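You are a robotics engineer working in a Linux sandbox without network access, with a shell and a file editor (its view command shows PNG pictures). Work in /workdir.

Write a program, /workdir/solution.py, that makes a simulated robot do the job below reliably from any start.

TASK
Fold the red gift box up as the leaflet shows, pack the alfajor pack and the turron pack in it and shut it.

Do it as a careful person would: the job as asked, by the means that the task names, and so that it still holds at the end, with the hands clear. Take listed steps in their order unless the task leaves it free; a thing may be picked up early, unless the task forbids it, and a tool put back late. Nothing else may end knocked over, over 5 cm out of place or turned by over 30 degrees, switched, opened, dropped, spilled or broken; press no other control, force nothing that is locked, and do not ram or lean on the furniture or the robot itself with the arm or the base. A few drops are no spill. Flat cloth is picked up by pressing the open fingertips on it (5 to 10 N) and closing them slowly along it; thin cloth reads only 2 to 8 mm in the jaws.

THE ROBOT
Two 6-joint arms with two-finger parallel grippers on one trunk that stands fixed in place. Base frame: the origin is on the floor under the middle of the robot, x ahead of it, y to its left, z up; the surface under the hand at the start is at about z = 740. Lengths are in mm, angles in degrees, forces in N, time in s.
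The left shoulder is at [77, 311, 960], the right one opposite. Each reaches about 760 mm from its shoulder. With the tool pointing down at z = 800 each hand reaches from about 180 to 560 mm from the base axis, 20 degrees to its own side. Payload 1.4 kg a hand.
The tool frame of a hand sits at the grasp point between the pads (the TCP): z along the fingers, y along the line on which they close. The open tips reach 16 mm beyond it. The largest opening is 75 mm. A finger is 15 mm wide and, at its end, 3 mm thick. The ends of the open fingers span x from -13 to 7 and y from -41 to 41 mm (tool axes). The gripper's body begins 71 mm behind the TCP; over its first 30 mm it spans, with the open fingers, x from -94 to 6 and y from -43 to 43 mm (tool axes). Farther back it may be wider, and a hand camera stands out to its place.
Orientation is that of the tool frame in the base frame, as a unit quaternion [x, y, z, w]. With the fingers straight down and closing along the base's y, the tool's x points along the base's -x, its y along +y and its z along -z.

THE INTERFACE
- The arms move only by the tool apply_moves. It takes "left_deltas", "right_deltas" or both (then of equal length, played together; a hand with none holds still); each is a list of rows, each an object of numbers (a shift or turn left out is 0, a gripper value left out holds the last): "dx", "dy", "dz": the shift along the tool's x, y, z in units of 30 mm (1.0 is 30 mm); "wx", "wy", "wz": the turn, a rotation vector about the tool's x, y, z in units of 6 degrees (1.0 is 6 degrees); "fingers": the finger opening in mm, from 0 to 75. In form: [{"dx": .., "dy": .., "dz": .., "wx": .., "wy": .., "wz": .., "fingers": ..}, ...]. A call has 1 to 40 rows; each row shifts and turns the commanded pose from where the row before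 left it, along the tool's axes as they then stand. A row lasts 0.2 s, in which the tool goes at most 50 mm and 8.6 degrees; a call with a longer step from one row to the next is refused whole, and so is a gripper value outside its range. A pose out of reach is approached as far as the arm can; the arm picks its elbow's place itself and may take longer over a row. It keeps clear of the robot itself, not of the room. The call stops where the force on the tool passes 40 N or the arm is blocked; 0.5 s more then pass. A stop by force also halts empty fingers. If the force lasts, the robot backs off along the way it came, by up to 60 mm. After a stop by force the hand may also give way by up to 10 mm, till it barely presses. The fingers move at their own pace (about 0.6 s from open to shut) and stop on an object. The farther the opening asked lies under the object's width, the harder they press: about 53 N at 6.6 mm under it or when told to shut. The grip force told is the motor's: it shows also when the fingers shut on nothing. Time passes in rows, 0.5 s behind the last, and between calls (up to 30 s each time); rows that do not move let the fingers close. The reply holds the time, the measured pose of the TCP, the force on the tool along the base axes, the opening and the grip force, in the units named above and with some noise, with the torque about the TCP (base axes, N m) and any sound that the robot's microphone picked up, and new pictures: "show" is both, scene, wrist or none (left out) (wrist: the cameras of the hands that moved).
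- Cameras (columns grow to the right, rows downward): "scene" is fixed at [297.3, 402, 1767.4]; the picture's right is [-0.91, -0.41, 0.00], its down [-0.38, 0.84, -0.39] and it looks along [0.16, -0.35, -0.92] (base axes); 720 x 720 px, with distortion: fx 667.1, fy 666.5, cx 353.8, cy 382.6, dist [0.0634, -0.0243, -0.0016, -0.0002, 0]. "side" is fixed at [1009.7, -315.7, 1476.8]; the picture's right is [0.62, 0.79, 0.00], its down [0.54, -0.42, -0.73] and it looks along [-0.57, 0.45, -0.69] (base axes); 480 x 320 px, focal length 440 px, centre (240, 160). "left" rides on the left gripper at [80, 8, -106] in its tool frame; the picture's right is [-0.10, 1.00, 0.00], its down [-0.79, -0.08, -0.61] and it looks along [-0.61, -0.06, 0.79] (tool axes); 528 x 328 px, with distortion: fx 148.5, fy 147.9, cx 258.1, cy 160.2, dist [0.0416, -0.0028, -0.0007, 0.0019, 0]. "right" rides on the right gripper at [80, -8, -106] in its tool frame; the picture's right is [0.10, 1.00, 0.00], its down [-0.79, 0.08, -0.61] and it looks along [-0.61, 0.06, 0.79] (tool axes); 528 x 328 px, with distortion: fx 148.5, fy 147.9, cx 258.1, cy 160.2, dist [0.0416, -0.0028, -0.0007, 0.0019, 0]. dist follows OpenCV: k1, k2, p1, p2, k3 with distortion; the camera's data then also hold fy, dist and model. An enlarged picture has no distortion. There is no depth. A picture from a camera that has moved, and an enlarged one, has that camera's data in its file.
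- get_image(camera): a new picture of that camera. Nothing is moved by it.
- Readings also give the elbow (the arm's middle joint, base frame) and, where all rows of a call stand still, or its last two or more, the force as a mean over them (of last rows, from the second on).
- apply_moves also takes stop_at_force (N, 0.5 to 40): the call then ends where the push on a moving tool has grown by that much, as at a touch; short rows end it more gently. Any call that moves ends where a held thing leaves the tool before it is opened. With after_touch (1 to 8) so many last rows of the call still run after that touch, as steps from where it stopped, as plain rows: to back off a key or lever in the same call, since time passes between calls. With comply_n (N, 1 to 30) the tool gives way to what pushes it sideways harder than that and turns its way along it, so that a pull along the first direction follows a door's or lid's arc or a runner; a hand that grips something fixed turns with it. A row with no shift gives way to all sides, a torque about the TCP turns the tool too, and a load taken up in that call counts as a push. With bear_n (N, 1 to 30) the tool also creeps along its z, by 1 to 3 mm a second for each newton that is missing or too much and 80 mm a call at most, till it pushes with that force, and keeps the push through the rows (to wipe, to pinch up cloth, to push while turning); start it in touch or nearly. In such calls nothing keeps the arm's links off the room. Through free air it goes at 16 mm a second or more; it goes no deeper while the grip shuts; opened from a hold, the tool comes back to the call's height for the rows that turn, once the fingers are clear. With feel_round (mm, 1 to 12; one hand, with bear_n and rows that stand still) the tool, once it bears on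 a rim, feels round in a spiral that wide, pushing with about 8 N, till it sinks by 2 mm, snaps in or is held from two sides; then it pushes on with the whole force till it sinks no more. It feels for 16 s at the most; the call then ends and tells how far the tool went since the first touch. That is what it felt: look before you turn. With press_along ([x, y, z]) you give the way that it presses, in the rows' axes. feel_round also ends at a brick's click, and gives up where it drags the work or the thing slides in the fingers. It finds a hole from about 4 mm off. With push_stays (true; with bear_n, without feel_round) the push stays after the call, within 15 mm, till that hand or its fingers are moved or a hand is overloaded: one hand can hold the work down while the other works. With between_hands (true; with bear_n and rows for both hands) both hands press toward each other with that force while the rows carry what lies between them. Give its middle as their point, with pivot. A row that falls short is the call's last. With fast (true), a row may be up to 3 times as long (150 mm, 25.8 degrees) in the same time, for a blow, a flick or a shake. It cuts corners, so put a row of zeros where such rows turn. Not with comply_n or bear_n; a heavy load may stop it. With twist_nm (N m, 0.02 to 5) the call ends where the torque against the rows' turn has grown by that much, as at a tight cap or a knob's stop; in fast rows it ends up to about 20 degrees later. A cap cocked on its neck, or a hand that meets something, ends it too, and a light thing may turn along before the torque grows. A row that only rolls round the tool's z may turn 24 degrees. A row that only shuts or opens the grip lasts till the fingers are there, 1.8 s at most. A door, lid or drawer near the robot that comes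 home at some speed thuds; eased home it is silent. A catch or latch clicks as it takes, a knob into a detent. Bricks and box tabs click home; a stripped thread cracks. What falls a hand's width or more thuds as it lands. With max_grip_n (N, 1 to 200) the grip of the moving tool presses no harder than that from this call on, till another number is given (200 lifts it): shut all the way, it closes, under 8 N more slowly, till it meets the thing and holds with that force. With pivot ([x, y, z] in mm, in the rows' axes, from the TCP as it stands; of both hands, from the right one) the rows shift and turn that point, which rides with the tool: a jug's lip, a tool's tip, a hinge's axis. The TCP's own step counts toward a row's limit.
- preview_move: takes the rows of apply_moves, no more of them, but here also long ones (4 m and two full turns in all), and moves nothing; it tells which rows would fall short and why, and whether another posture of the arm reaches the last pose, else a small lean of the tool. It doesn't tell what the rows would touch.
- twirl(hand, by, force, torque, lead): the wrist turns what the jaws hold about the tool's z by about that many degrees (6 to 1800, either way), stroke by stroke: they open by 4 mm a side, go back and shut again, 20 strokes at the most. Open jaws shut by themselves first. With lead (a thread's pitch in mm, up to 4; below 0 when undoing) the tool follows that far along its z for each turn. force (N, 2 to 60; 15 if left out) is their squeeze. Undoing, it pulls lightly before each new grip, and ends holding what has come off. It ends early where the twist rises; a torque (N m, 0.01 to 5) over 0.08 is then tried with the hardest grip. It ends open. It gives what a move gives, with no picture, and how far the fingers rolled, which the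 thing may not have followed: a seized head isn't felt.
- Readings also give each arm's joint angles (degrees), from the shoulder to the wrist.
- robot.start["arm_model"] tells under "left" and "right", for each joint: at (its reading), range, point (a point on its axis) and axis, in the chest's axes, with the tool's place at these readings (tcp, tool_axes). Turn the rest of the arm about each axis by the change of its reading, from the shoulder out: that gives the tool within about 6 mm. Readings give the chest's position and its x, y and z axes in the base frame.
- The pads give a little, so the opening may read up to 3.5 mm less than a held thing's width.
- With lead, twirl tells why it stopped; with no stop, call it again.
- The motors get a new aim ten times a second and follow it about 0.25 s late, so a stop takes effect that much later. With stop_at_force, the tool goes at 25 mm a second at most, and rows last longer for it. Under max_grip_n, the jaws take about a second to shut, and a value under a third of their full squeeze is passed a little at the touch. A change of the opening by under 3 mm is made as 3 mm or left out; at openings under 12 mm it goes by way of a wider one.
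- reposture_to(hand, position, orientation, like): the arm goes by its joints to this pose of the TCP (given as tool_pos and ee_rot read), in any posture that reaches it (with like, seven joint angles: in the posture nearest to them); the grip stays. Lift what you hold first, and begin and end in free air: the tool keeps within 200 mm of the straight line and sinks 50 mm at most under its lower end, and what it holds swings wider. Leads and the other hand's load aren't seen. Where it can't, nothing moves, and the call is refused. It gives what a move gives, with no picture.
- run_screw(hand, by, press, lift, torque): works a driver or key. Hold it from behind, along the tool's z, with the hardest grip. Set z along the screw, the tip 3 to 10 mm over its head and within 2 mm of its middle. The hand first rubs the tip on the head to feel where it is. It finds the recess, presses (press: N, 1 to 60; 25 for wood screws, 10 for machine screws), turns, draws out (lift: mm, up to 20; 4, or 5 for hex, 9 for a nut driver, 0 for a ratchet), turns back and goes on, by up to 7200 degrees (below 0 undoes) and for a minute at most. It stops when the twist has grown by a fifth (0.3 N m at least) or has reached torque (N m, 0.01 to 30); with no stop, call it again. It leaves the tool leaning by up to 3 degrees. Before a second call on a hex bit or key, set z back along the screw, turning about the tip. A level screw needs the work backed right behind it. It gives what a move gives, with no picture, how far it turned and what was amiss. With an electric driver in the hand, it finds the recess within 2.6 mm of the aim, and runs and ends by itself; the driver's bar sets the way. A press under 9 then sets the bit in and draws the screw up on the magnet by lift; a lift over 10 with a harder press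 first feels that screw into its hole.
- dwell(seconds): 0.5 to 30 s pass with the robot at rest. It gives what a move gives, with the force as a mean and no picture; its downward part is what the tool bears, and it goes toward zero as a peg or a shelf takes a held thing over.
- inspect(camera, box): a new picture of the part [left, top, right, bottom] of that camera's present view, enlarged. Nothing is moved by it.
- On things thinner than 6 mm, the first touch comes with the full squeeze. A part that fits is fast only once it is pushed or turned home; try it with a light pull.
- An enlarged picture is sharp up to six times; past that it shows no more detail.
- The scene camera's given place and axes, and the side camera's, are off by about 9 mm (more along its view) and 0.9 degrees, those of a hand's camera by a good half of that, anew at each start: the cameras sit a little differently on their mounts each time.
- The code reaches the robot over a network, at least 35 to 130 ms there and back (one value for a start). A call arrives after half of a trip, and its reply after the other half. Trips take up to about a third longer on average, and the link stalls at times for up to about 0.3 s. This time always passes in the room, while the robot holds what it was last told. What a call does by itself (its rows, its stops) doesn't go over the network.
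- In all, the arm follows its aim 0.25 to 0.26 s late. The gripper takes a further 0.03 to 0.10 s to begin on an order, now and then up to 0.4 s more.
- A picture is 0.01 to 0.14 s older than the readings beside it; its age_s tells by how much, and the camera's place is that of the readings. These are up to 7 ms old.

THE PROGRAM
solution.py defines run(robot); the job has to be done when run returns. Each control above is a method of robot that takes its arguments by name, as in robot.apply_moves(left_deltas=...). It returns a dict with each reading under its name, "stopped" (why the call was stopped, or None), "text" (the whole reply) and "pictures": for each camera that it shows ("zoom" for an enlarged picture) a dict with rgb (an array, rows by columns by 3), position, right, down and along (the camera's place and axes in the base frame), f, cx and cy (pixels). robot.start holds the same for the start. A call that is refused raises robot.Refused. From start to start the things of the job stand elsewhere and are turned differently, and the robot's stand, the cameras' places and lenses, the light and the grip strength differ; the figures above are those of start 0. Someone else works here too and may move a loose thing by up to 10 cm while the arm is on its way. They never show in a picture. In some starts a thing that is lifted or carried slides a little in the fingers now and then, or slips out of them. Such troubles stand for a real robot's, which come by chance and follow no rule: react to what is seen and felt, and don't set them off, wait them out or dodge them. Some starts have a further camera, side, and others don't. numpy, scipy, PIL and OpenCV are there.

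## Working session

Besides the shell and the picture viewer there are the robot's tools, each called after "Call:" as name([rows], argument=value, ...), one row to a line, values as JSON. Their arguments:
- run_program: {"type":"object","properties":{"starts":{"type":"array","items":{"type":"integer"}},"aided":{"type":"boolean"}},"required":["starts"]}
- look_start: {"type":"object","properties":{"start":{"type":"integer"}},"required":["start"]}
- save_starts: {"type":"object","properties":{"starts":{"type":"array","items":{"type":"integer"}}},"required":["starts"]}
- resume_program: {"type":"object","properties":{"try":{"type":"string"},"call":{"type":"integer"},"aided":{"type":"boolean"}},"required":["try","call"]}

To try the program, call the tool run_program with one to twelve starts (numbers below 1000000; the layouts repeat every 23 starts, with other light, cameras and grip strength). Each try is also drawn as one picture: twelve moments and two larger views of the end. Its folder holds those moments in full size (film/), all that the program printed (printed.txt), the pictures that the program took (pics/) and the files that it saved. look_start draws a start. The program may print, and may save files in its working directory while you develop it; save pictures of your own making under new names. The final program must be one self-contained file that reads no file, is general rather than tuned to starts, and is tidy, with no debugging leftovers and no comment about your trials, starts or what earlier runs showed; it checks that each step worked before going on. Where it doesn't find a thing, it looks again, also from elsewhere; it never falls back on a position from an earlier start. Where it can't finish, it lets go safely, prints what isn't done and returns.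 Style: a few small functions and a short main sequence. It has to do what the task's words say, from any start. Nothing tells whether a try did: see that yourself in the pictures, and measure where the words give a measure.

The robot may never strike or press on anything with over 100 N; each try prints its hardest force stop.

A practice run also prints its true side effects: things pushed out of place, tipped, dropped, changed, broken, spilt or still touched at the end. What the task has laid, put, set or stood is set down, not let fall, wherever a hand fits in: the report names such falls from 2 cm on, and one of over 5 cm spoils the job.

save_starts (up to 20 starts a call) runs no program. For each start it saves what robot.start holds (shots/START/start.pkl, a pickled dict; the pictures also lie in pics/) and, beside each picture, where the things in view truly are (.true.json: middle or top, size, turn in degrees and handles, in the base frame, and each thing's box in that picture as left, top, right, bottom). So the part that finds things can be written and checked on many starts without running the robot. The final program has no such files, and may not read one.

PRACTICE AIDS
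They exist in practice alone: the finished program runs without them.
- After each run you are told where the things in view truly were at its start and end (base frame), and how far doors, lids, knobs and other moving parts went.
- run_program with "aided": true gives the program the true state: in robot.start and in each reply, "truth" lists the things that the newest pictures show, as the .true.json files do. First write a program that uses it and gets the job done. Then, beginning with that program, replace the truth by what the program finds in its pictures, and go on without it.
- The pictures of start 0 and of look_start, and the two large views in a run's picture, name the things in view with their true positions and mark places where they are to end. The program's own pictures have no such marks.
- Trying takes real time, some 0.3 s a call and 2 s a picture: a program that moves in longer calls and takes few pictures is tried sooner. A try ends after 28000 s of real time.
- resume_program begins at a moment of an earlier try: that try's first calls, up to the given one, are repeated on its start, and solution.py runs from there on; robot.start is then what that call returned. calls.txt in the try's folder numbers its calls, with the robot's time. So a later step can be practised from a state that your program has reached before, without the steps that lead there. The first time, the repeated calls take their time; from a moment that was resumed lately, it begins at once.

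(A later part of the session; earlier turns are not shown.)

```bash
cd /workdir && cat src/d_job.py src/z_main.py dev.py build.py lg.sh
```

```text
# ---------------------------------------------------------------- keeping track of the box

class Job:
    """The robot, and what is known of the box and of the room round it."""

    def __init__(self, robot):
        self.rig = Rig(robot)
        self.box = None
        self.angles = {}
        self.near = self.far = self.right = None


def fit_box(views, box, angles, free, spread, reaches):
    """The box's pose and the angles of its free creases that fit the views, and how many edge points agree."""
    def state(x):
        return box @ pose((x[0], x[1], 0), x[2] * Z), {**angles, **dict(zip(free, x[3:]))}

    start = [0, 0, 0] + [angles.get(name, 0) for name in free]
    x, points = fit_edges(views, lambda x: fold(*state(x)), start, np.array([spread, spread, spread / 3] + [15] * len(free)), reaches)
    return *state(x), sum(points)


def locate(job, arms=(), free=()):
    """Look where the box is and how far some creases are bent; returns how far it lay from where it was thought to be."""
    before, view = job.box, job.rig.scene_view()
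    guesses = (before, match_box(view, before, job.angles, yaw_of(before) + np.arange(-60, 61, 4)))
    fits = [fit_box([view], box, match_angles([view], box, job.angles, free), free, 10, (10, 5, 2)) for box in guesses]
    job.box, job.angles, points = max(fits, key=lambda fit: fit[2])
    dev.log("  scene fit", job.box[:2, 3], round(yaw_of(job.box), 1), [f[2] for f in fits], {k: round(job.angles[k]) for k in free})  #D
    if arms:
        views = [job.rig.hand_view(arm) for arm in arms]
        job.box, job.angles, more = fit_box(views, job.box, job.angles, free, 2, (5, 3, 2))
        points += more
        dev.log("  hand fit", job.box[:2, 3], round(yaw_of(job.box), 1), more, {k: round(job.angles[k]) for k in free})  #D
    if points < 30:
        raise Failed("the box is not to be seen")
    return np.linalg.norm(place(before, OUTLINES["floor"]) - place(job.box, OUTLINES["floor"]), axis=1).max()


def park(job, *arms):
    paths = {arm: [Goal(raised(arm.true(), max(0, 110 - tip_height(arm.true(), 0)))), arm.parked()] for arm in arms}
    job.rig.move(paths, FAST)


def within_reach(arm, paths, enough=12):
    """The first of these paths for which the joints have enough room, else the one with the most."""
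    best = (-np.inf, None)
    for path in paths:
        best = max(best, (arm.room(path), path), key=lambda rated: rated[0])
        if best[0] >= enough:
            break
    return best[1]


def survey(job):
    """Find the blank and the bare table round it."""
    rig = job.rig
    park(job, *rig.arms)
    view = rig.picture("scene")
    job.box, rig.scene_pose = find_blank(view)
    if job.box is None:
        raise Failed("the flat box is not to be seen")
    view.pose = rig.scene_pose
    job.near, job.far, job.right = free_room(view, job.box)
    dev.log("box", job.box[:2, 3], round(yaw_of(job.box)), "room", job.near, job.far, job.right)  #D


def viewpoint(arm, target, forward, sideways, spin):
    """A pose from which the hand's camera sees the target; the leans and the spin count from the way out of the shoulder."""
    out = unit((target - arm.shoulder) * (1, 1, 0))
    T = pose(turn=arm.side * sideways * out + forward * np.cross(out, Z)) @ pose(turn=arm.side * spin * Z) @ tool((0, 0, 0), -Z, out)
    sight = T[:3, :3] @ (-0.6, 0, 0.8)
    T[:3, 3] = target + 120 * Z - 130 * sight * (1, 1, 0)
    return within_reach(arm, [Goal(pose(-back * out) @ T, 75) for back in range(0, 400, 20)], 6)


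def calibrate(job, arm):
    """Work out an arm's errors from its camera's views of the flat blank."""
    rig, shots = job.rig, []
    for lean in ((0, 0, 0), (0, -38, -10), (20, -30, -70), (30, 0, -40), (25, 15, 30), (0, 25, 85), (-5, -15, 50)):
        goal = viewpoint(arm, np.maximum(place(job.box, (0, 50, 0)), (430, 0, 0)), *lean)
        rig.move({arm: [goal, goal]}, FAST)
        view = rig.picture(arm.name)
        shots.append((view, arm.read, view.pose))
    park(job, arm)
    if locate(job) > 2:
        return False
    frames = fold(job.box, {})

    def model(errors):
        arm.errors = errors
        for view, read, stated in shots:
            view.pose = camera_pose(arm, read, stated)
        return frames

    arm.errors, points = fit_edges([shot[0] for shot in shots], model, np.zeros(18), ERROR_SIZES, (28, 20, 12, 6, 3, 2))
    dev.log("calibrated", arm.name, arm.errors, points)  #D
    return min(points) > 50


def learn_arms(job):
    for arm in job.rig.arms:
        if not any(calibrate(job, arm) for _ in range(3)):
            raise Failed(f"the {arm.name} hand's camera does not agree with the arm")


# ---------------------------------------------------------------- sliding the flat blank

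HUB = np.array([0, 52, 0])  # the blank lies within 252 mm of this point
SPOTS = [(s * x, y, 0) for s in (-1, 1) for x, y in ((196, 0), (126, 0), (116, -90), (116, 90), (108, 190), (45, 267), (55, -92), (45, 180))]


def pressing(arm, point, force):
    """The shut fingertips on the card at this point, leaning as the reach asks."""
    out = (point - arm.shoulder) * (1, 1, 0)
    lean = np.interp(np.linalg.norm(out), (400, 640), (0, 45))
    return Goal(resting(tool(point, sin(lean) * unit(out) - cos(lean) * Z, out), 0, CARD), 0, force)


def press(job, goals, height=CARD):
    """Set the fingertips down on something this high and press; the touch tells how far off each arm's height is."""
    job.rig.move({arm: [Goal(raised(goal.pose, 6), goal.fingers)] for arm, goal in goals.items()})
    job.rig.move({arm: [Goal(goal.pose), goal] for arm, goal in goals.items()}, 10)
    for arm in goals:
        arm.drop += tip_height(arm.true(force=arm.force), arm.opening) - height
        dev.log("  drop", arm.name, round(arm.drop, 1))  #D


def slide_course(job, target):
    """Poses for the blank: to where it has room to turn, round, and on to the target."""
    start, turn = job.box, wrap(yaw_of(target) - yaw_of(job.box))
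    hub = place(target, HUB)
    if abs(turn) > 25:
        hub[:2] = min(hub[0], job.far - 258), max(hub[1], job.right + 258)
    stops = [np.r_[place(start, HUB)[:2], 0], np.r_[hub[:2], 0], np.r_[hub[:2], turn], np.r_[place(target, HUB)[:2], turn]]
    course = [x for a, b in zip(stops, stops[1:]) for x in np.linspace(a, b, 1 + round(abs((b - a) / (20, 20, 6)).max()))[1:]]
    return [start] + [on_table(x, y, yaw_of(start) + yaw) @ pose(-HUB) for x, y, yaw in course]


def best_stroke(job, course):
    """The two spots by which the hands can take the blank farthest along its course, as their tracks."""
    tracks = [np.array([place(box, spot) for box in course]) for spot in SPOTS]

    def can_press(arm, track):
        reach = np.linalg.norm((track - arm.shoulder)[:, :2], axis=1)
        return (reach > 200) & (reach < 640) & (track[:, 0] > max(job.near + 20, 230))

    def merit(pair):
        left, right = pair
        apart = np.linalg.norm(left[0] - right[0])
        good = can_press(job.rig.left, left) & can_press(job.rig.right, right) & (left[:, 1] - right[:, 1] > 110)
        return int(np.cumprod(good).sum()) * (apart > 290), apart

    pair = max(((left, right) for left in tracks for right in tracks), key=merit)
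    return [track[:merit(pair)[0]] for track in pair]


def slide_blank(job, target):
    """Slide the flat blank to the target under the fingertips of both hands."""
    rig = job.rig
    for _ in range(8):
        locate(job)
        course = slide_course(job, target)
        shift, turn = step(job.box, target)
        if np.linalg.norm(shift) < 22 and abs(turn[2]) < 7:
            return
        tracks = dict(zip(rig.arms, best_stroke(job, course)))
        count = len(tracks[rig.left])
        dev.log("stroke", count, "of", len(course), [place(inv(job.box), t[:1]) for t in tracks.values()])  #D
        if count < 2:
            break
        rig.move({arm: [Goal(raised(pressing(arm, track[0], 0).pose, height), 0) for height in (90, 25)] for arm, track in tracks.items()}, FAST)
        if locate(job) < 12:
            press(job, {arm: pressing(arm, track[0], -8 * Z) for arm, track in tracks.items()})
            rig.move({arm: [pressing(arm, b, 4 * unit(b - a) - 8 * Z) for a, b in zip(track, track[1:])] for arm, track in tracks.items()})
            job.box = course[count - 1]
        rig.move({arm: [Goal(raised(arm.true(), height)) for height in (10, 90)] for arm in rig.arms})
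    raise Failed("the flat box could not be slid into reach")


def lay_out(job):
    """Lay the blank with its lid to the left, where each hand gets at one of the long walls."""
    slide_blank(job, on_table(min(max(400, job.near + 125), job.far - 245), max(90, job.right + 165), 10))


# ---------------------------------------------------------------- the job

def clear_hands(job):
    """Open the hands, draw them back along their fingers and park them."""
    rig = job.rig
    rig.move({arm: [Goal(arm.true(), min(75, arm.opening + 15))] for arm in rig.arms}, max_grip_n=200)
    for arm in rig.arms:
        rig.move({arm: within_reach(arm, [[Goal(arm.true() @ pose(-back * Z))] for back in (60, 30, 0)], 1)})
        park(job, arm)


def attempt(job, action, tries=3):
    """Do a step, and begin it anew if it goes wrong. Returns what went wrong last, if it never worked."""
    for _ in range(tries):
        try:
            return action(job)
        except (Failed, job.rig.robot.Refused) as trouble:
            dev.log("FAILED", action.__name__, trouble)  #D
            reason = str(trouble)
            if action.__name__ not in dev.retry: return reason  #D
            clear_hands(job)
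    return reason


def run(robot):
    robot = dev.wrap(robot)  #D
    job = Job(robot)
    steps = [("finding the box", survey),
             ("calibrating the arms", learn_arms),
             ("laying out the box", lay_out),
             ("loosening the front wall", loosen_front),
             ("loosening the tuck flap", loosen_flap),
             ("raising the back wall", raise_back_wall),
             ("raising the front wall", raise_front_wall),
             ("turning the box", turn_box),
             ("folding the left ears", fold_left_ears),
             ("folding the right ears", fold_right_ears),
             ("closing the right side", close_right_side),
             ("closing the left side", close_left_side)]
    steps = dev.begin(job, [(f.__name__, f) for _, f in steps])  #D
    for done, (name, action) in enumerate(steps):
        dev.save(name, job)  #D
        trouble = attempt(job, action)
        if trouble:
            print(f"Stopped while {name}: {trouble}. Not done: {', '.join(name for name, _ in steps[done:])}.")
            return
    dev.save("end", job)  #D
# dev-only helper, pasted in front of the program by build.py
import json as _json, pickle as _pickle, time as _time, numpy as _np
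_np.set_printoptions(precision=1,suppress=True,linewidth=220)
def short(k): return k.replace(' wall','').replace('wall ','').replace('left ','L').replace('right ','R').replace('front ear','Fe').replace('back ear','Be').replace('lid wing','wing').replace('tuck ','')
class Dev:
    def __init__(s):
        s.f=open('log.txt','w'); s.calls=0; s.truth={}; s.clock=0; s.n=0; s.retry=RETRY
    def log(s,*a): print(f'[{s.calls} {s.clock:.0f}s]',*a,file=s.f,flush=True)
    def wrap(s,robot):
        class W:
            start=robot.start; Refused=robot.Refused
            def __getattr__(w,n):
                def f(**kw):
                    r=getattr(robot,n)(**kw); s.calls+=1; s.clock=r.get('clock',s.clock)
                    for t in r.get('truth') or []: s.truth[t['name'].replace('red gift box ','')]=dict(t,call=s.calls)
                    for l in r['text'].split('\n'):
                        if any(k in l for k in('short','stopped','sound','click','heard','thud')): s.log('!!',l[:230])
                    return r
                return f
        return W()
    def moved(s,rig,paths,reply):
        for arm in paths:
            T=arm.true(force=arm.force); g=paths[arm][-1].pose
            s.log('   ',arm.name[0].upper(),'tip',place(T,(1,0,16)),'off',place(T,(1,0,16))-place(g,(1,0,16)),'F',arm.force,'w',arm.opening)
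    def saw(s,reply):
        T={k:t for k,t in s.truth.items() if t['call']==s.calls}
        if T and any(abs(t.get('now',0))>0.9 for t in T.values()):
            b=T.get('red gift box')
            s.log('    truth',(b['centre'],b['yaw'],b['tilt']) if b else '',' '.join(f"{short(k)}={t['now']:.0f}" for k,t in sorted(T.items()) if abs(t.get('now',0))>1.9))
    def snap(s,rig,*cams):
        for c in cams: s.saw(rig.robot.get_image(camera=c))
    def zoom(s,rig,point,mm=160,cam='scene'):
        if cam not in rig.robot.start['pictures'] and cam not in s.cams: return
        v=s.cams[cam]; u,w=v.project(point); h=v.focal[0]*mm/_np.linalg.norm(point-v.pose[:3,3]); H,W=v.red.shape
        s.saw(rig.robot.inspect(camera=cam,box=[int(max(0,u-h)),int(max(0,w-h)),int(min(W,u+h)),int(min(H,w+h))]))
    def save(s,name,job):
        rig=job.rig
        st=dict(calls=s.calls,name=name,scene=rig.scene_pose,arms=[{k:v for k,v in vars(a).items()} for a in rig.arms],job={k:v for k,v in vars(job).items() if k!='rig'},
                cams={k:{a:b for a,b in vars(v).items() if a not in('rgb','red','warm','card')}|{'shape':v.red.shape} for k,v in s.cams.items()})
        _pickle.dump(st,open(f'state_{name}.pkl','wb')); s.log('=== state before',name,'call',s.calls)
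    def begin(s,job,steps):
        rig=job.rig; r=rig.robot.start
        s.cams={k:View(p) for k,p in (r.get('pictures') or {}).items() if k in('scene','side')}
        first=0
        if r['clock']>1:
            key=_np.r_[r['left_tool_pos'],r['right_tool_pos']]
            st=min((_pickle.loads(b) for b in STATES),key=lambda t:_np.linalg.norm(_np.r_[t['arms'][0]['read'][:3,3],t['arms'][1]['read'][:3,3]]-key))
            rig.scene_pose=st['scene']; s.calls=st['calls']
            for a,d in zip(rig.arms,st['arms']):
                vars(a).update(d)
                if 'drops' in d: a.drop=_np.median(a.__dict__.pop('drops') or [0])
            vars(job).update(st['job']); first=[n for n,_ in steps].index(st['name'])
            for k,d in st['cams'].items():
                v=View.__new__(View); vars(v).update(d); v.red=_np.zeros(d['shape']); s.cams[k]=v
        last=[n for n,_ in steps].index(LAST)+1 if LAST else len(steps)
        return steps[first:last]
dev=Dev()
"""build.py [final] [last=<step name>] [state.pkl ...]"""
import sys,glob
args=sys.argv[1:]
src=''.join(open(f).read() for f in sorted(glob.glob('src/*.py')))
if 'final' in args:
    out=''.join(l for l in src.splitlines(True) if not l.rstrip().endswith('#D'))
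else:
    last=next((a[5:] for a in args if a.startswith('last=')),None)
    states=[open(a,'rb').read() for a in args if a.endswith('.pkl')]
    retry=next((a[6:] for a in args if a.startswith('retry=')),'loosen_front loosen_flap')
    if retry=='all': retry=' '.join(l[4:].split('(')[0] for l in src.splitlines() if l.startswith('def '))
    out=f'RETRY={retry!r}\nLAST={last!r}\nSTATES={states!r}\n'+open('dev.py').read()+src
open('solution.py','w').write(out); compile(out,'solution.py','exec'); print(len(out.splitlines()),'lines')
#!/bin/bash
# lg.sh [grep-v pattern]: log of the newest run dir
d=$(ls -d /workdir/runs/* | tail -1); echo $d $(date +%T); grep -v -E "${1:-^$}" $d/log.txt | cut -c1-230 | sed 's/  */ /g'
```

```bash
cd /workdir && cat src/e_fold.py
```

```text
# ---------------------------------------------------------------- bending creases

class Touch(NamedTuple):
    """A fingertip's place in the plane across a crease: out along the flat panel and up from its underside.

    The fingers point in, slope degrees below the flat panel; aside is how far that fingertip lies outside the tool's axis.
    """
    out: float
    up: float
    slope: float
    force: tuple = (0, 0)
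    fingers: float = 0
    aside: float = 0


def across(job, arm, panel, offset, legs, least=0):
    """Goals for lists of touches, offset along a panel's crease. The hand leans along the crease as little as its reach allows."""
    parent, crease, way, _ = PANELS[panel]
    frame = fold(job.box, job.angles)[parent]
    origin = place(frame, (*crease, 0) + offset * abs(np.cross(Z, way)))
    out, up = frame[:3, :3] @ way, frame[:3, 2]
    side = np.cross(up, out)
    side *= np.sign(side @ (origin - arm.shoulder))
    choices = sorted(product(range(0, 49, 12), range(least, 49, 12)), key=sum)

    def goal(touch, leans):
        lean = np.interp(touch.slope, (20, 50), leans)
        along = -cos(lean) * (cos(touch.slope) * out + sin(touch.slope) * up) + sin(lean) * side
        tip = origin + touch.out * out + (touch.up + 6 * sin(lean) * sin(touch.slope)) * up
        finger = np.sign(np.cross(side, -up) @ out) * touch.aside
        return Goal(tool(tip, along, side, finger), touch.fingers, touch.force[0] * out + touch.force[1] * up, finger)

    return within_reach(arm, ([[goal(touch, leans) for touch in leg] for leg in legs] for leans in choices))


def pushing(angle, radius, slope, force=2):
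    """The shut fingertips behind a panel that is bent by this angle."""
    return Touch(radius * cos(angle) + 4 * sin(angle), radius * sin(angle) - 4 * cos(angle) + CARD / 2, slope,
                 (-force * sin(angle), force * cos(angle)))


def hover(job, plan, height=50, eyes=()):
    """Bring the hands over the first goals that plan() gives, and follow the box if it is no longer there."""
    for _ in range(3):
        job.rig.move({arm: within_reach(arm, ([Goal(raised(goal.pose, height + by), goal.fingers) for by in (more, 0)] for more in (50, 25, 0)), 3)
                      for arm, goal in plan().items()}, FAST)
        if locate(job, eyes, [wall for wall in ("back", "front") if job.angles.get(wall, 0) > 45]) < 15:
            return
    raise Failed("the box does not stay in its place")


def let_go(job, arm, height=90):
    T = arm.true()
    job.rig.move({arm: [Goal(raised(T, 8)), Goal(raised(T, height))]})


def pinch_up(job, panel, offset, length, angle=55):
    """Bend a flat panel open with one hand: a fingertip bears down by the crease, the other grips the edge, and the hand tilts."""
    arm, width = job.rig.left, length + 10

    def astride(press, fingers):
        return Touch(length / 2 - 1, CARD / 2, 87.5, (0, -press), fingers)

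    def tilted(by, fingers=length - 12):
        return Touch(-7, CARD, 87.5 + by, (0, -22 - by / 12), fingers, -length / 2 - 1.2 - 3.5 * cos(by))

    def plan():
        return across(job, arm, panel, offset, [
            [astride(6, width)],
            [astride(6, length - 12), astride(18, length - 12)],
            [*map(tilted, (0, 2, 4, 7))],
            [*map(tilted, np.linspace(10, angle, 10))],
            [tilted(angle, width), tilted(angle, width)._replace(up=25, force=(0, 0))]])

    hover(job, lambda: {arm: plan()[0][0]}, 30, [arm])
    press(job, {arm: plan()[0][0]}, 0)
    _, *bend, release = plan()
    for leg in bend:
        job.rig.move({arm: leg}, SLOW, max_grip_n=11)
    held = arm.opening > length - 7.5
    dev.zoom(job.rig, arm.true()[:3, 3], 120)  #D
    job.rig.move({arm: release}, max_grip_n=200)
    let_go(job, arm, 60)
    if not held:
        raise Failed(f"the {panel} slipped off the fingertip")
    job.angles[panel] = 26


def crease(job, arm, path, back, seconds=6):
    """Push a panel along the path, give its crease time to set, and ease off along the way back."""
    job.rig.move({arm: path}, 15)
    dev.zoom(job.rig, job.box[:3, 3], 260)  #D
    job.rig.wait(seconds)
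    job.rig.move({arm: back})


def loosen_front(job):
    park(job, job.rig.right)
    pinch_up(job, "front", -25, 65)


def loosen_flap(job):
    pinch_up(job, "flap", 0, 57.4)


def raise_back_wall(job):
    """The right hand holds the floor down. The left swings the lid up taut by its flap, then pushes the wall itself over."""
    left, right = job.rig.arms

    def holding():
        return across(job, right, "front", 0, [[Touch(-34, CARD + 2, 46, (0, -16))]])[0][0]

    def by_flap(angle, pull=0, fingers=0, depth=33):
        slope = max(38, angle - 14)
        return Touch(180 * cos(angle) + depth * cos(slope), 180 * sin(angle) + depth * sin(slope) + CARD / 2, slope,
                     (pull * cos(angle), pull * sin(angle)), fingers)

    def plan():
        return across(job, left, "back", 0, [
            [by_flap(0, 0, 44, 70), by_flap(0, 0, 44), by_flap(0)],
            [by_flap(angle, 4.5) for angle in range(5, 106, 10)],
            [by_flap(90, 2), by_flap(75, 1), by_flap(62), by_flap(62, 0, 40), by_flap(60, 0, 40, 80)]])

    hover(job, lambda: {right: holding(), left: plan()[0][0]})
    press(job, {right: holding()})
    grip, swing, back = plan()
    job.rig.move({left: grip})
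    if left.opening < 1:
        raise Failed("the flap is not between the fingers")
    crease(job, left, swing, back, 3)
    arc = [pushing(angle, 55, slope, 3) for angle, slope in ((50, 14), (65, 20), (80, 32), (95, 44), (110, 48), (125, 52), (140, 55))]
    under, push, back = across(job, left, "back", 0, [
        [Touch(215, 165, 35), Touch(150, 85, 15), Touch(60, 40, 14)], arc, arc[-2:2:-1] + [Touch(20, 58, 40), Touch(150, 110, 50)]])
    job.rig.move({left: under})
    crease(job, left, push, back)
    job.angles.update(back=80, flap=0)
    locate(job, free=["back", "lid", "flap"])
    let_go(job, right)
    if job.angles["back"] < 60:
        raise Failed("the back wall does not stand")


def raise_front_wall(job):
    left, right = job.rig.arms

    def holding():
        return Goal(resting(job.box @ tool((-25, 21, 0), (sin(18), 0, -cos(18)), X), 0, CARD), 0, -14 * Z)

    arc = [pushing(angle, 52, 48, 1 + angle / 50) for angle in range(20, 141, 15)]
    above, push, back = across(job, right, "front", -25, [
        [Touch(80, 60, 48)], [Touch(80, 35, 48), Touch(77, 5, 48), Touch(54, 5, 48)] + arc, arc[-3:2:-2] + [Touch(60, 70, 48)]])
    job.rig.move({left: [Goal(job.box @ tool(tip, X - Z, X)) for tip in ((30, 230, 260), (30, 0, 260))]}, FAST)
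    job.rig.move({left: [Goal(raised(holding().pose, 30))], right: above}, FAST)
    press(job, {left: holding()})
    crease(job, right, push, back)
    job.angles["front"] = 82
    locate(job, free=["front"])
    if job.angles["front"] < 65:
        raise Failed("the front wall does not stand")
    let_go(job, left, 200)
    park(job, right)


# ---------------------------------------------------------------- ears and side walls

def outward(arm):
    """The side of the box, along its x, that is this arm's once the lid stands away from the robot."""
    return -arm.side


def by_front_wall(job, course, seconds=0):
    """Grip the front wall with the left hand and take the box along the two lists of poses that course() gives, resting between them."""
    arm = job.rig.left

    def legs(lean):
        grip = fold(np.eye(4), job.angles)["front"] @ tool((-24, -98, CARD / 2), (sin(lean), cos(lean), 0), X)
        there, back = course()
        end = (there + back)[-1]
        return [[Goal(job.box @ grip @ pose(-45 * Z), 36), Goal(job.box @ grip, 36), Goal(job.box @ grip, 0)],
                [Goal(box @ grip, 0) for box in there],
                [Goal(box @ grip, 0) for box in back]
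                + [Goal(end @ grip, 30), Goal(end @ grip @ pose(-45 * Z), 30), Goal(end @ pose(-40 * Y) @ grip @ pose(-60 * Z), 30)]]

    def plan():
        return within_reach(arm, map(legs, (0, 15, 30, 45, -15)))

    hover(job, lambda: {arm: plan()[0][0]}, 0, [arm])
    (grip, there, back), end = plan(), sum(course(), [])[-1]
    job.rig.move({arm: grip})
    if arm.opening < 1:
        raise Failed("the front wall is not between the fingers")
    crease(job, arm, there, back, seconds)
    job.box = end


def sliding(start, target):
    turn = wrap(yaw_of(target) - yaw_of(start))
    return [on_table(*(start + k * (target - start))[:2, 3], yaw_of(start) + k * turn) for k in np.linspace(0, 1, 8)]


def rolling(box, side):
    """Poses that tip the box onto a flat side wall, which bends that wall's crease, and poses that set it back."""
    poses = [box @ about((side * 93.2, 0, 0), side * angle * Y) for angle in range(0, 61, 10)]
    return poses, poses[::-1]


def station(job, y, room):
    """A place for the box with its lid away from the robot, at least this far from what lies to the right."""
    return on_table(min(max(410, job.near + 85), job.far - 235), max(y, job.right + room), -80)


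def turn_box(job):
    def course():
        target = station(job, 130, 250)
        aside = on_table(*target[:2, 3], yaw_of(job.box))
        return sliding(job.box, aside)[1::3] + sliding(aside, target), []

    by_front_wall(job, course, 0.5)
    park(job, job.rig.left)


def fold_ears(job, arm, helper):
    """Sweep both ears of the arm's side in, while the helper pins the other side wall to the table."""
    s = outward(arm)
    side = arm.name
    ears = ("front", 1, 58, 0.12), ("back", -1, 38, 0.5)

    def sweep(wall, toward, slope, forward):
        ear = f"{side} {wall} ear"

        def behind(angle, out=0, gap=3, force=1):
            """Late in the sweep the fingertip slides down the ear, so that it does not push the wall back."""
            frame = fold(job.box, {**job.angles, ear: angle})[ear]
            tip = place(frame, (s * (135 + out), -toward * np.interp(angle, (70, 138), (97, 80)), -gap))
            along = job.box[:3, :3] @ (-s * cos(slope), forward, -sin(slope))
            return Goal(tool(tip, along, Z), 0, force * frame[:3, 2])

        return ([behind(0, 30, 16, 0), behind(0, 2, 16, 0), behind(0, 2), *map(behind, np.linspace(12, 138, 10))],
                [behind(105), behind(75, 0, 12, 0), behind(60, 5, 50, 0)])

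    def holding():
        return pressing(helper, place(job.box, (-s * 185, -10, 0)), -14 * Z)

    hover(job, lambda: {arm: sweep(*ears[0])[0][0], helper: holding()}, 30, [arm])
    press(job, {helper: holding()})
    for wall, *how in ears:
        crease(job, arm, *sweep(wall, *how), 4)
        job.angles[f"{side} {wall} ear"] = 78
    let_go(job, helper, 60)
    locate(job, [arm], [f"{side} front ear", f"{side} back ear"])
    let_go(job, arm, 60)


def fold_left_ears(job):
    fold_ears(job, job.rig.left, job.rig.right)


def fold_right_ears(job):
    fold_ears(job, job.rig.right, job.rig.left)
    park(job, job.rig.right)


def side_legs(job, arm):
    """Goals to get under a side wall, to push it up and roll its inner wall over, to squeeze that home, and to let go."""
    def fork(roll, reach):
        """One fingertip behind the outer wall, the other on the inner wall, which is rolled over by this angle."""
        inward = 6.8 * sin(roll / 2) + reach * sin(roll) - 1.5 * cos(roll) + 3
        up = 66.6 + 6.8 * cos(roll / 2) + reach * cos(roll) + 1.5 * sin(roll)
        low = min(52, up - 0.5)
        span = np.hypot(inward, up - low)
        return Touch(3, low, np.degrees(np.arctan2(inward, up - low)), (0, 0), span, span / 2)

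    home = fork(180, 38)
    return across(job, arm, arm.name + " outer", -8, [
        [Touch(148, 40, 34), Touch(135, 32, 33), Touch(105, 24, 28), Touch(75, 22, 24)],
        [Touch(62, 24, 24), pushing(35, 62, 23), pushing(48, 62, 20), pushing(62, 60, 17), pushing(74, 56, 14), pushing(86, 52, 10, 1),
         Touch(3, 52, 10, (0, 0), 36, 18), *map(fork, range(15, 91, 15), (51, 50, 48, 45, 42, 39))],
        [*map(fork, range(105, 166, 15), (37, 36, 36, 37, 38)), home._replace(fingers=0), home._replace(fingers=0), home._replace(fingers=0, up=24, force=(0, -24))],
        [home._replace(fingers=30), home._replace(fingers=30, up=100)]], 36)


def set_side(job, arm, top, inner):
    side = arm.name
    job.angles.update({f"{side} {part}": 90 for part in ("outer", "front ear", "back ear")}, **{side + " top": top, side + " inner": inner})


def squeeze_home(job, arm, home, release):
    said = job.rig.move({arm: home[:-1]}, 8, max_grip_n=25)  #D
    dev.snap(job.rig, "left")  #D
    home = home[-1:]  #D
    said = job.rig.move({arm: home}, 8, max_grip_n=25)
    dev.snap(job.rig, "left")  #D
    job.rig.move({arm: release}, max_grip_n=200)
    dev.snap(job.rig, "left")  #D
    set_side(job, arm, 90, 90)
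    if "click" not in said:
        raise Failed("the tabs did not click")


def draw_walls_upright(job):
    """The left hand lays its fingers' long edges on the two left ears and shuts them."""
    arm = job.rig.left

    def on_ears(angle, force=0, lift=0):
        """The fingers on the ears, once neither wall stands at less than this angle."""
        back, front = (52 - 38 * sin(a) + 55 * cos(a) for a in np.maximum(angle, (job.angles["back"], job.angles["front"])))
        tip = -72 + force / 2, (back - front) / 2 + 4, 6 + lift + 53 * sin(angle) + 40 * cos(angle)
        return Goal(job.box @ tool(tip, (cos(41), 0.1, -sin(41)), -Z), np.clip(back + front, 0, 75), -force * Z)

    above = [Goal(job.box @ tool((-115, -20, 170), (cos(45), 0, -sin(45)), bulge), 0) for bulge in (Z, -Z)]
    job.rig.move({arm: above + [on_ears(70, 0, 25)]}, FAST)
    locate(job, [arm], ["back", "front"])
    least = min(job.angles["back"], job.angles["front"])
    job.rig.move({arm: [on_ears(least, 0, 20), on_ears(least), on_ears(least, 8)]}, 10)
    job.rig.move({arm: [on_ears(angle, 10) for angle in np.linspace(least, 104, 12)]})
    job.angles.update(front=88, back=88)
    dev.snap(job.rig, "left")  #D


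def close_right_side(job):
    rig = job.rig
    left, right = rig.arms

    def holding(back=0):
        return Goal(resting(job.box @ tool((-20, 0, 0), (sin(36), 0, -cos(36)), X), 0, CARD) @ pose(-back * Z), 0, -14 * Z * (not back))

    by_front_wall(job, lambda: rolling(job.box, 1), 3)
    job.angles["right outer"] = 29
    hover(job, lambda: {right: side_legs(job, right)[0][0], left: holding(80)}, 10, [right])
    under, over, home, release = side_legs(job, right)
    rig.move({right: under})
    press(job, {left: holding()})
    rig.move({right: over}, 12)
    dev.zoom(job.rig, job.box[:3, 3], 200)  #D
    set_side(job, right, 50, 35)
    rig.move({left: [Goal(raised(holding(back).pose, 6)) for back in (1, 90)]})
    draw_walls_upright(job)
    squeeze_home(job, right, home, release)
    let_go(job, left)
    park(job, right)
    locate(job, [left], ["back", "front"])


def close_left_side(job):
    """The right hand holds the box by the side that is done."""
    rig = job.rig
    left, right = rig.arms

    def course():
        target = station(job, 60, 160)
        over, back = rolling(target, -1)
        return sliding(job.box, target)[1::2] + over, back

    def on_wall(height, fingers, force=0):
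        return Goal(job.box @ tool((89.8, -12, height), (0, sin(33), -cos(33)), Y), fingers, -force * Z)

    by_front_wall(job, course, 3)
    job.angles["left outer"] = 29
    hover(job, lambda: {left: side_legs(job, left)[0][0], right: on_wall(80, 40)}, 10, rig.arms)
    under, over, home, release = side_legs(job, left)
    rig.move({left: under, right: [on_wall(80, 40), on_wall(44, 40), on_wall(44, 0), on_wall(44, 0, 8)]})
    rig.move({left: over}, 12)
    squeeze_home(job, left, home, release)
    rig.move({right: [on_wall(44, 36), on_wall(130, 36)]})
    park(job, *rig.arms)
    locate(job, [], ["back", "front"])
```

```bash
cd /workdir && cat src/b_vis.py
```

```text
# ---------------------------------------------------------------- seeing

class View:
    """A picture with its camera's lens and stated pose."""

    def __init__(self, picture):
        self.rgb = cv2.GaussianBlur(np.asarray(picture["rgb"], np.float32), (0, 0), 0.6)
        r, g, b = np.moveaxis(self.rgb, 2, 0)
        self.red = (r - g) / (r + g + 20)
        self.warm = (r - b) / (r + b + 20)
        self.card = np.where(self.red > 0.28, 1.0, np.where(self.red > 0.03, -1.0, 0.0))  # 0 where the grey robot may hide it
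        self.focal = np.array([picture["f"], picture.get("fy", picture["f"])])
        self.centre = np.array([picture["cx"], picture["cy"]])
        self.dist = picture.get("dist", np.zeros(5))
        self.pose = pose(picture["position"])
        self.pose[:3, :3] = Rotation.from_matrix(np.c_[picture["right"], picture["down"], picture["along"]]).as_matrix()

    def project(self, points):
        d = (np.asarray(points, float) - self.pose[:3, 3]) @ self.pose[:3, :3]
        x, y = np.moveaxis(d[..., :2] / np.maximum(d[..., 2:], 1), -1, 0)
        k1, k2, p1, p2, k3 = self.dist
        r2 = np.minimum(x * x + y * y, 6)
        k = 1 + k1 * r2 + k2 * r2 ** 2 + k3 * r2 ** 3
        bent = [x * k + 2 * p1 * x * y + p2 * (r2 + 2 * x * x), y * k + p1 * (r2 + 2 * y * y) + 2 * p2 * x * y]
        return self.centre + self.focal * np.stack(bent, -1)

    def cover(self, frames):
        """The pixels that the card would cover."""
        mask = np.zeros(self.red.shape, np.float32)
        for name, outline in OUTLINES.items():
            ring = np.linspace(outline, np.roll(outline, -1, 0), 6, axis=1).reshape(-1, 3)
            pixels = np.clip(self.project(face(self, frames[name], ring)), -2000, 2000)
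            cv2.fillPoly(mask, [np.int32(pixels * 16)], 1, shift=4)
        return mask


def sample(image, pixels):
    return map_coordinates(image, [pixels[..., 1], pixels[..., 0]], order=1, cval=np.nan)


def face(view, frame, points):
    """Points of a panel, on the face that the camera sees."""
    normal = frame[:3, 2]
    return place(frame, points) + normal * CARD / 2 * np.sign((view.pose[:3, 3] - place(frame, points[0])) @ normal)


def rim_points(outline, spacing=5):
    """Points along a panel's edges, each with the way along the edge and the way out of the panel."""
    rows = []
    for a, b in zip(outline, np.roll(outline, -1, 0)):
        along, out = unit(b - a), np.cross(unit(b - a), Z)
        out *= np.sign(out @ (a - outline.mean(0)))
        rows += [(a + along * s, along, out) for s in np.arange(3, np.linalg.norm(b - a) - 2.9, spacing)]
    return np.array(rows)


RIMS = {name: rim_points(outline) for name, outline in OUTLINES.items()}


def rim_pixels(view, frames, shift=None):
    """The picture's places of all rim points; shift moves them a millimetre along (1) or out of (2) their edge."""
    return view.project(np.concatenate(
        [face(view, frames[name], rim[:, 0] + (rim[:, shift] if shift else 0)) for name, rim in RIMS.items()]))


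def find_edges(view, frames, reach):
    """For the rim points on the card's silhouette: where red ends, looking across the edge by reach pixels."""
    at = rim_pixels(view, frames)
    across = (rim_pixels(view, frames, 1) - at)[:, ::-1] * (1, -1)
    across /= np.linalg.norm(across, axis=1, keepdims=True) + 1e-9
    across *= np.sign(((rim_pixels(view, frames, 2) - at) * across).sum(1, keepdims=True))
    cover = view.cover(frames)
    free = (sample(cover, at + 2.5 * across) < 0.2) & (sample(cover, at + 5 * across) < 0.2)
    offsets = np.arange(-reach - 2, reach + 2.1, 0.5)
    line = at[:, None] + offsets[:, None] * across[:, None]
    red, warm = sample(view.red, line), sample(view.warm, line)
    drop = np.nan_to_num(red[:, :-8] - red[:, 8:]) * (red[:, :-8] > 0.25) * (red[:, 8:] < 0.25) * (warm[:, 8:] > 0.06)
    window = drop.argmax(1)[:, None] + np.arange(8)
    slope = np.take_along_axis(np.nan_to_num(red[:, :-1] - red[:, 1:]), window, 1).clip(1e-4) ** 2
    found = ((offsets[window] + 0.25) * slope).sum(1) / slope.sum(1)
    return at + found[:, None] * across, across, free & (drop.max(1) > 0.15)


def fit_edges(views, model, x, spread, reaches=(14, 7, 3, 2)):
    """Adjust x, held near its start by spread, till the card's outline fits the views.

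    model(x) gives the panels' frames and may set the views' poses. Returns x and the edge points that fit in each view.
    """
    def misses(x):
        frames = model(x)
        return [((rim_pixels(view, frames) - at) * across).sum(1)[ok] for view, (at, across, ok) in zip(views, edges)]

    start = np.array(x, float)
    for reach in reaches:
        frames = model(x)
        edges = [find_edges(view, frames, reach) for view in views]
        soft = reach / 5

        def cost(x):
            miss = np.concatenate(misses(x))
            return np.r_[np.sign(miss) * soft * np.sqrt(np.log1p((miss / soft) ** 2)), (x - start) / spread]

        x = least_squares(cost, x, x_scale=spread, max_nfev=12).x
    return x, [int((abs(miss) < 1).sum()) for miss in misses(x)]


GRID = 4.0
PLAN = np.stack(np.meshgrid(np.arange(0, 1000, GRID), np.arange(-600, 700, GRID), indexing="ij"), -1)


def from_above(view, image, height=0):
    """The image laid out over PLAN, at a height above the table."""
    return sample(image, view.project(np.dstack([PLAN, np.full(PLAN.shape[:2], TABLE + height)])))


def best_match(evidence, outlines_at, yaws):
    """The pose on the table at which some outlines hold the most evidence; outlines_at(yaw) gives them about the origin."""
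    best = (-np.inf, None)
    for yaw in yaws:
        shape = np.zeros((201, 201), np.float32)
        for outline in outlines_at(yaw):
            cv2.fillPoly(shape, [np.int32(outline[:, 1::-1] / GRID + 100.5)], 1)
        score = fftconvolve(evidence, shape[::-1, ::-1], "same")
        if score.max() > best[0]:
            best = (score.max(), on_table(*PLAN[np.unravel_index(score.argmax(), score.shape)], yaw))
    return best[1]


def match_box(view, near, angles, yaws):
    """Roughly where the box stands, from the red that a view shows; near is a first guess, for the perspective."""
    def outlines_at(yaw):
        frames, eye = fold(on_table(*near[:2, 3], yaw), angles), view.pose[:3, 3]
        rays = [place(frames[name], outline) - eye for name, outline in OUTLINES.items()]
        return [eye + ray * (TABLE - eye[2]) / ray[:, 2:] - near[:3, 3] for ray in rays]

    return best_match(np.nan_to_num(from_above(view, view.card)), outlines_at, yaws)


def match_angles(views, box, angles, free):
    """Roughly how far the free creases are bent, from the red that the views show."""
    def merit(name, angle):
        frames = fold(box, {**angles, name: angle})
        return sum((view.cover(frames) * view.card).sum() for view in views) - 2 * abs(angle - angles.get(name, 0))

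    for name in free:
        angles = {**angles, name: max(range(0, 121, 4), key=lambda angle: merit(name, angle))}
    return angles


def find_blank(view):
    """The flat blank's pose as this view has it, and the camera's true pose beside it."""
    box = match_box(view, on_table(0, 0, 0), {}, range(0, 360, 4))
    frames, stated = fold(box, {}), view.pose

    def model(x):
        view.pose = stated @ pose(x[:3], x[3:])
        return frames

    _, (points,) = fit_edges([view], model, np.zeros(6), np.array([30, 30, 30, 6, 6, 6]))
    seen, view.pose = view.pose, stated
    return (box, seen) if points > 80 else (None, None)


def free_room(view, box):
    """The bare table round the flat blank: its near edge (x), its far end (x) and its right end (y)."""
    card = from_above(view, view.cover(fold(box, {}))) > 0
    beside = cv2.dilate(np.uint8(card), np.ones((15, 15))).astype(bool) & ~card
    red, warm = from_above(view, view.red), from_above(view, view.warm)
    other = (abs(red - np.nanmedian(red[beside])) > 0.07) | (abs(warm - np.nanmedian(warm[beside])) > 0.09)
    other = cv2.morphologyEx(np.uint8(other & ~card), cv2.MORPH_OPEN, np.ones((3, 3)))
    xs, ys = PLAN[:, 0, 0], PLAN[0, :, 1]
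    x, y, _ = place(box, (0, 50, 0))
    near = max(xs[(xs < x) & (other[:, abs(ys - y + 100) < 300].mean(1) > 0.35)], default=x - 200)
    far = min(xs[(xs > x + 150) & (other[:, abs(ys - y - 50) < 200].mean(1) > 0.08)], default=x + 250)
    right = max(ys[(ys < y - 150) & (other[(xs > near + 30) & (xs < far - 50)].sum(0) > 5)], default=y - 250)
    return near, far, right
```

```bash
cd /workdir && python3 build.py runs/028_start6/state_close_right_side.pkl && nproc && free -g | head -2
```

```text
1139 lines
2
               total        used        free      shared  buff/cache   available
Mem:               3           0           3           0           0           3
```

Call:
resume_program(try="028_start6", call=169, aided=true)

```text
start 6: the program ran to its end; ended at 310 s after 29 calls; force stops 0; side effects: sweet box left back ear is still touched; picture: runs/035_start6/film.png
truly, at the start (base frame, mm): red gift box middle [442.0, 113.0, 741.0], turned -122.0 degrees; alfajor pack middle [537.0, -306.0, 758.0], turned 93.0 degrees; red gift box inside top [445.0, 111.0, 743.0], turned -122.0 degrees; turron pack middle [447.0, -311.0, 758.0], turned 93.0 degrees; red gift box left front ear middle [427.0, 260.0, 741.0], turned to -0.0 degrees (shut 90.0, open 0.0); sweets board middle [492.0, -308.0, 744.0], turned 93.0 degrees; red gift box front wall middle [365.0, 161.0, 741.0], turned to 0.0 degrees (shut 90.0, open 0.0); red gift box left inner wall middle [546.0, 281.0, 741.0], turned to 0.0 degrees (shut 90.0, open 0.0); red gift box left wall top middle [528.0, 251.0, 741.0], turned to 0.0 degrees (shut 90.0, open 0.0); red gift box left outer wall middle [509.0, 220.0, 741.0], turned to -0.0 degrees (shut 90.0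, open 0.0)
truly, at the end (base frame, mm): red gift box middle [425.0, 134.0, 742.0], turned -76.0 degrees; alfajor pack middle [537.0, -306.0, 758.0], turned 93.0 degrees; red gift box inside top [429.0, 135.0, 743.0], turned -76.0 degrees; turron pack middle [447.0, -311.0, 758.0], turned 93.0 degrees; red gift box left back ear middle [434.0, 229.0, 772.0], turned to 89.9 degrees (shut 90.0, open 0.0); red gift box right wall top middle [447.0, 46.0, 809.0], turned to 53.5 degrees (shut 90.0, open 0.0); red gift box left front ear middle [364.0, 218.0, 776.0], turned to 75.3 degrees (shut 90.0, open 0.0); red gift box right inner wall middle [442.0, 67.0, 786.0], turned to 89.0 degrees (shut 90.0, open 0.0); red gift box right lid wing middle [507.0, 46.0, 865.0], turned to -2.5 degrees (shut 90.0, open 0.0); red gift box right front ear middle [411.0, 37.0, 777.0], turned to 89.4 degrees (shut 90.0, open 0.0); red gift box left lid wing middle [454.0, 251.0, 864.0], turned to 0.3 degrees (shut 90.0, open 0.0); red gift box left outer wall middle [394.0, 256.0, 742.0], turned to 0.7 degrees (shut 90.0, open 0.0); red gift box right outer wall middle [448.0, 43.0, 775.0], turned to 89.5 degrees (shut 90.0, open 0.0); red gift box right back ear middle [478.0, 55.0, 772.0], turned to 89.5 degrees (shut 90.0, open 0.0); red gift box back wall middle [481.0, 148.0, 774.0], turned to 91.4 degrees (shut 90.0, open 0.0); red gift box left wall top middle [385.0, 291.0, 742.0], turned to -0.4 degrees (shut 90.0, open 0.0)
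truly, parts that move: red gift box left front ear turns from 90 (shut) to 0 (open) degrees: -0 at the start, -0 to 75.7 on the way, 75.3 at the end; red gift box front wall turns from 90 (shut) to 0 (open) degrees: 0 at the start, 0 to 82.6 on the way, 82.6 at the end; red gift box left inner wall turns from 90 (shut) to 0 (open) degrees: 0 at the start, 0 to 0.4 on the way, 0.4 at the end; red gift box left wall top turns from 90 (shut) to 0 (open) degrees: 0 at the start, -0.4 to 0 on the way, -0.4 at the end; red gift box left outer wall turns from 90 (shut) to 0 (open) degrees: -0 at the start, -0 to 0.7 on the way, 0.7 at the end; red gift box left back ear turns from 90 (shut) to 0 (open) degrees: 72.3 at the start, 72.2 to 90.5 on the way, 89.9 at the end; red gift box left lid wing turns from 90 (shut) to 0 (open) degrees: 0.3 at the start, 0.3 to 0.3 on the way, 0.3 at the end; red gift box back wall turns from 90 (shut) to 0 (open) degrees: 64.4 at the start, 63.1 to 91.4 on the way, 91.4 at the end
Stopped while close_right_side: the tabs did not click. Not done: close_right_side, close_left_side.
```

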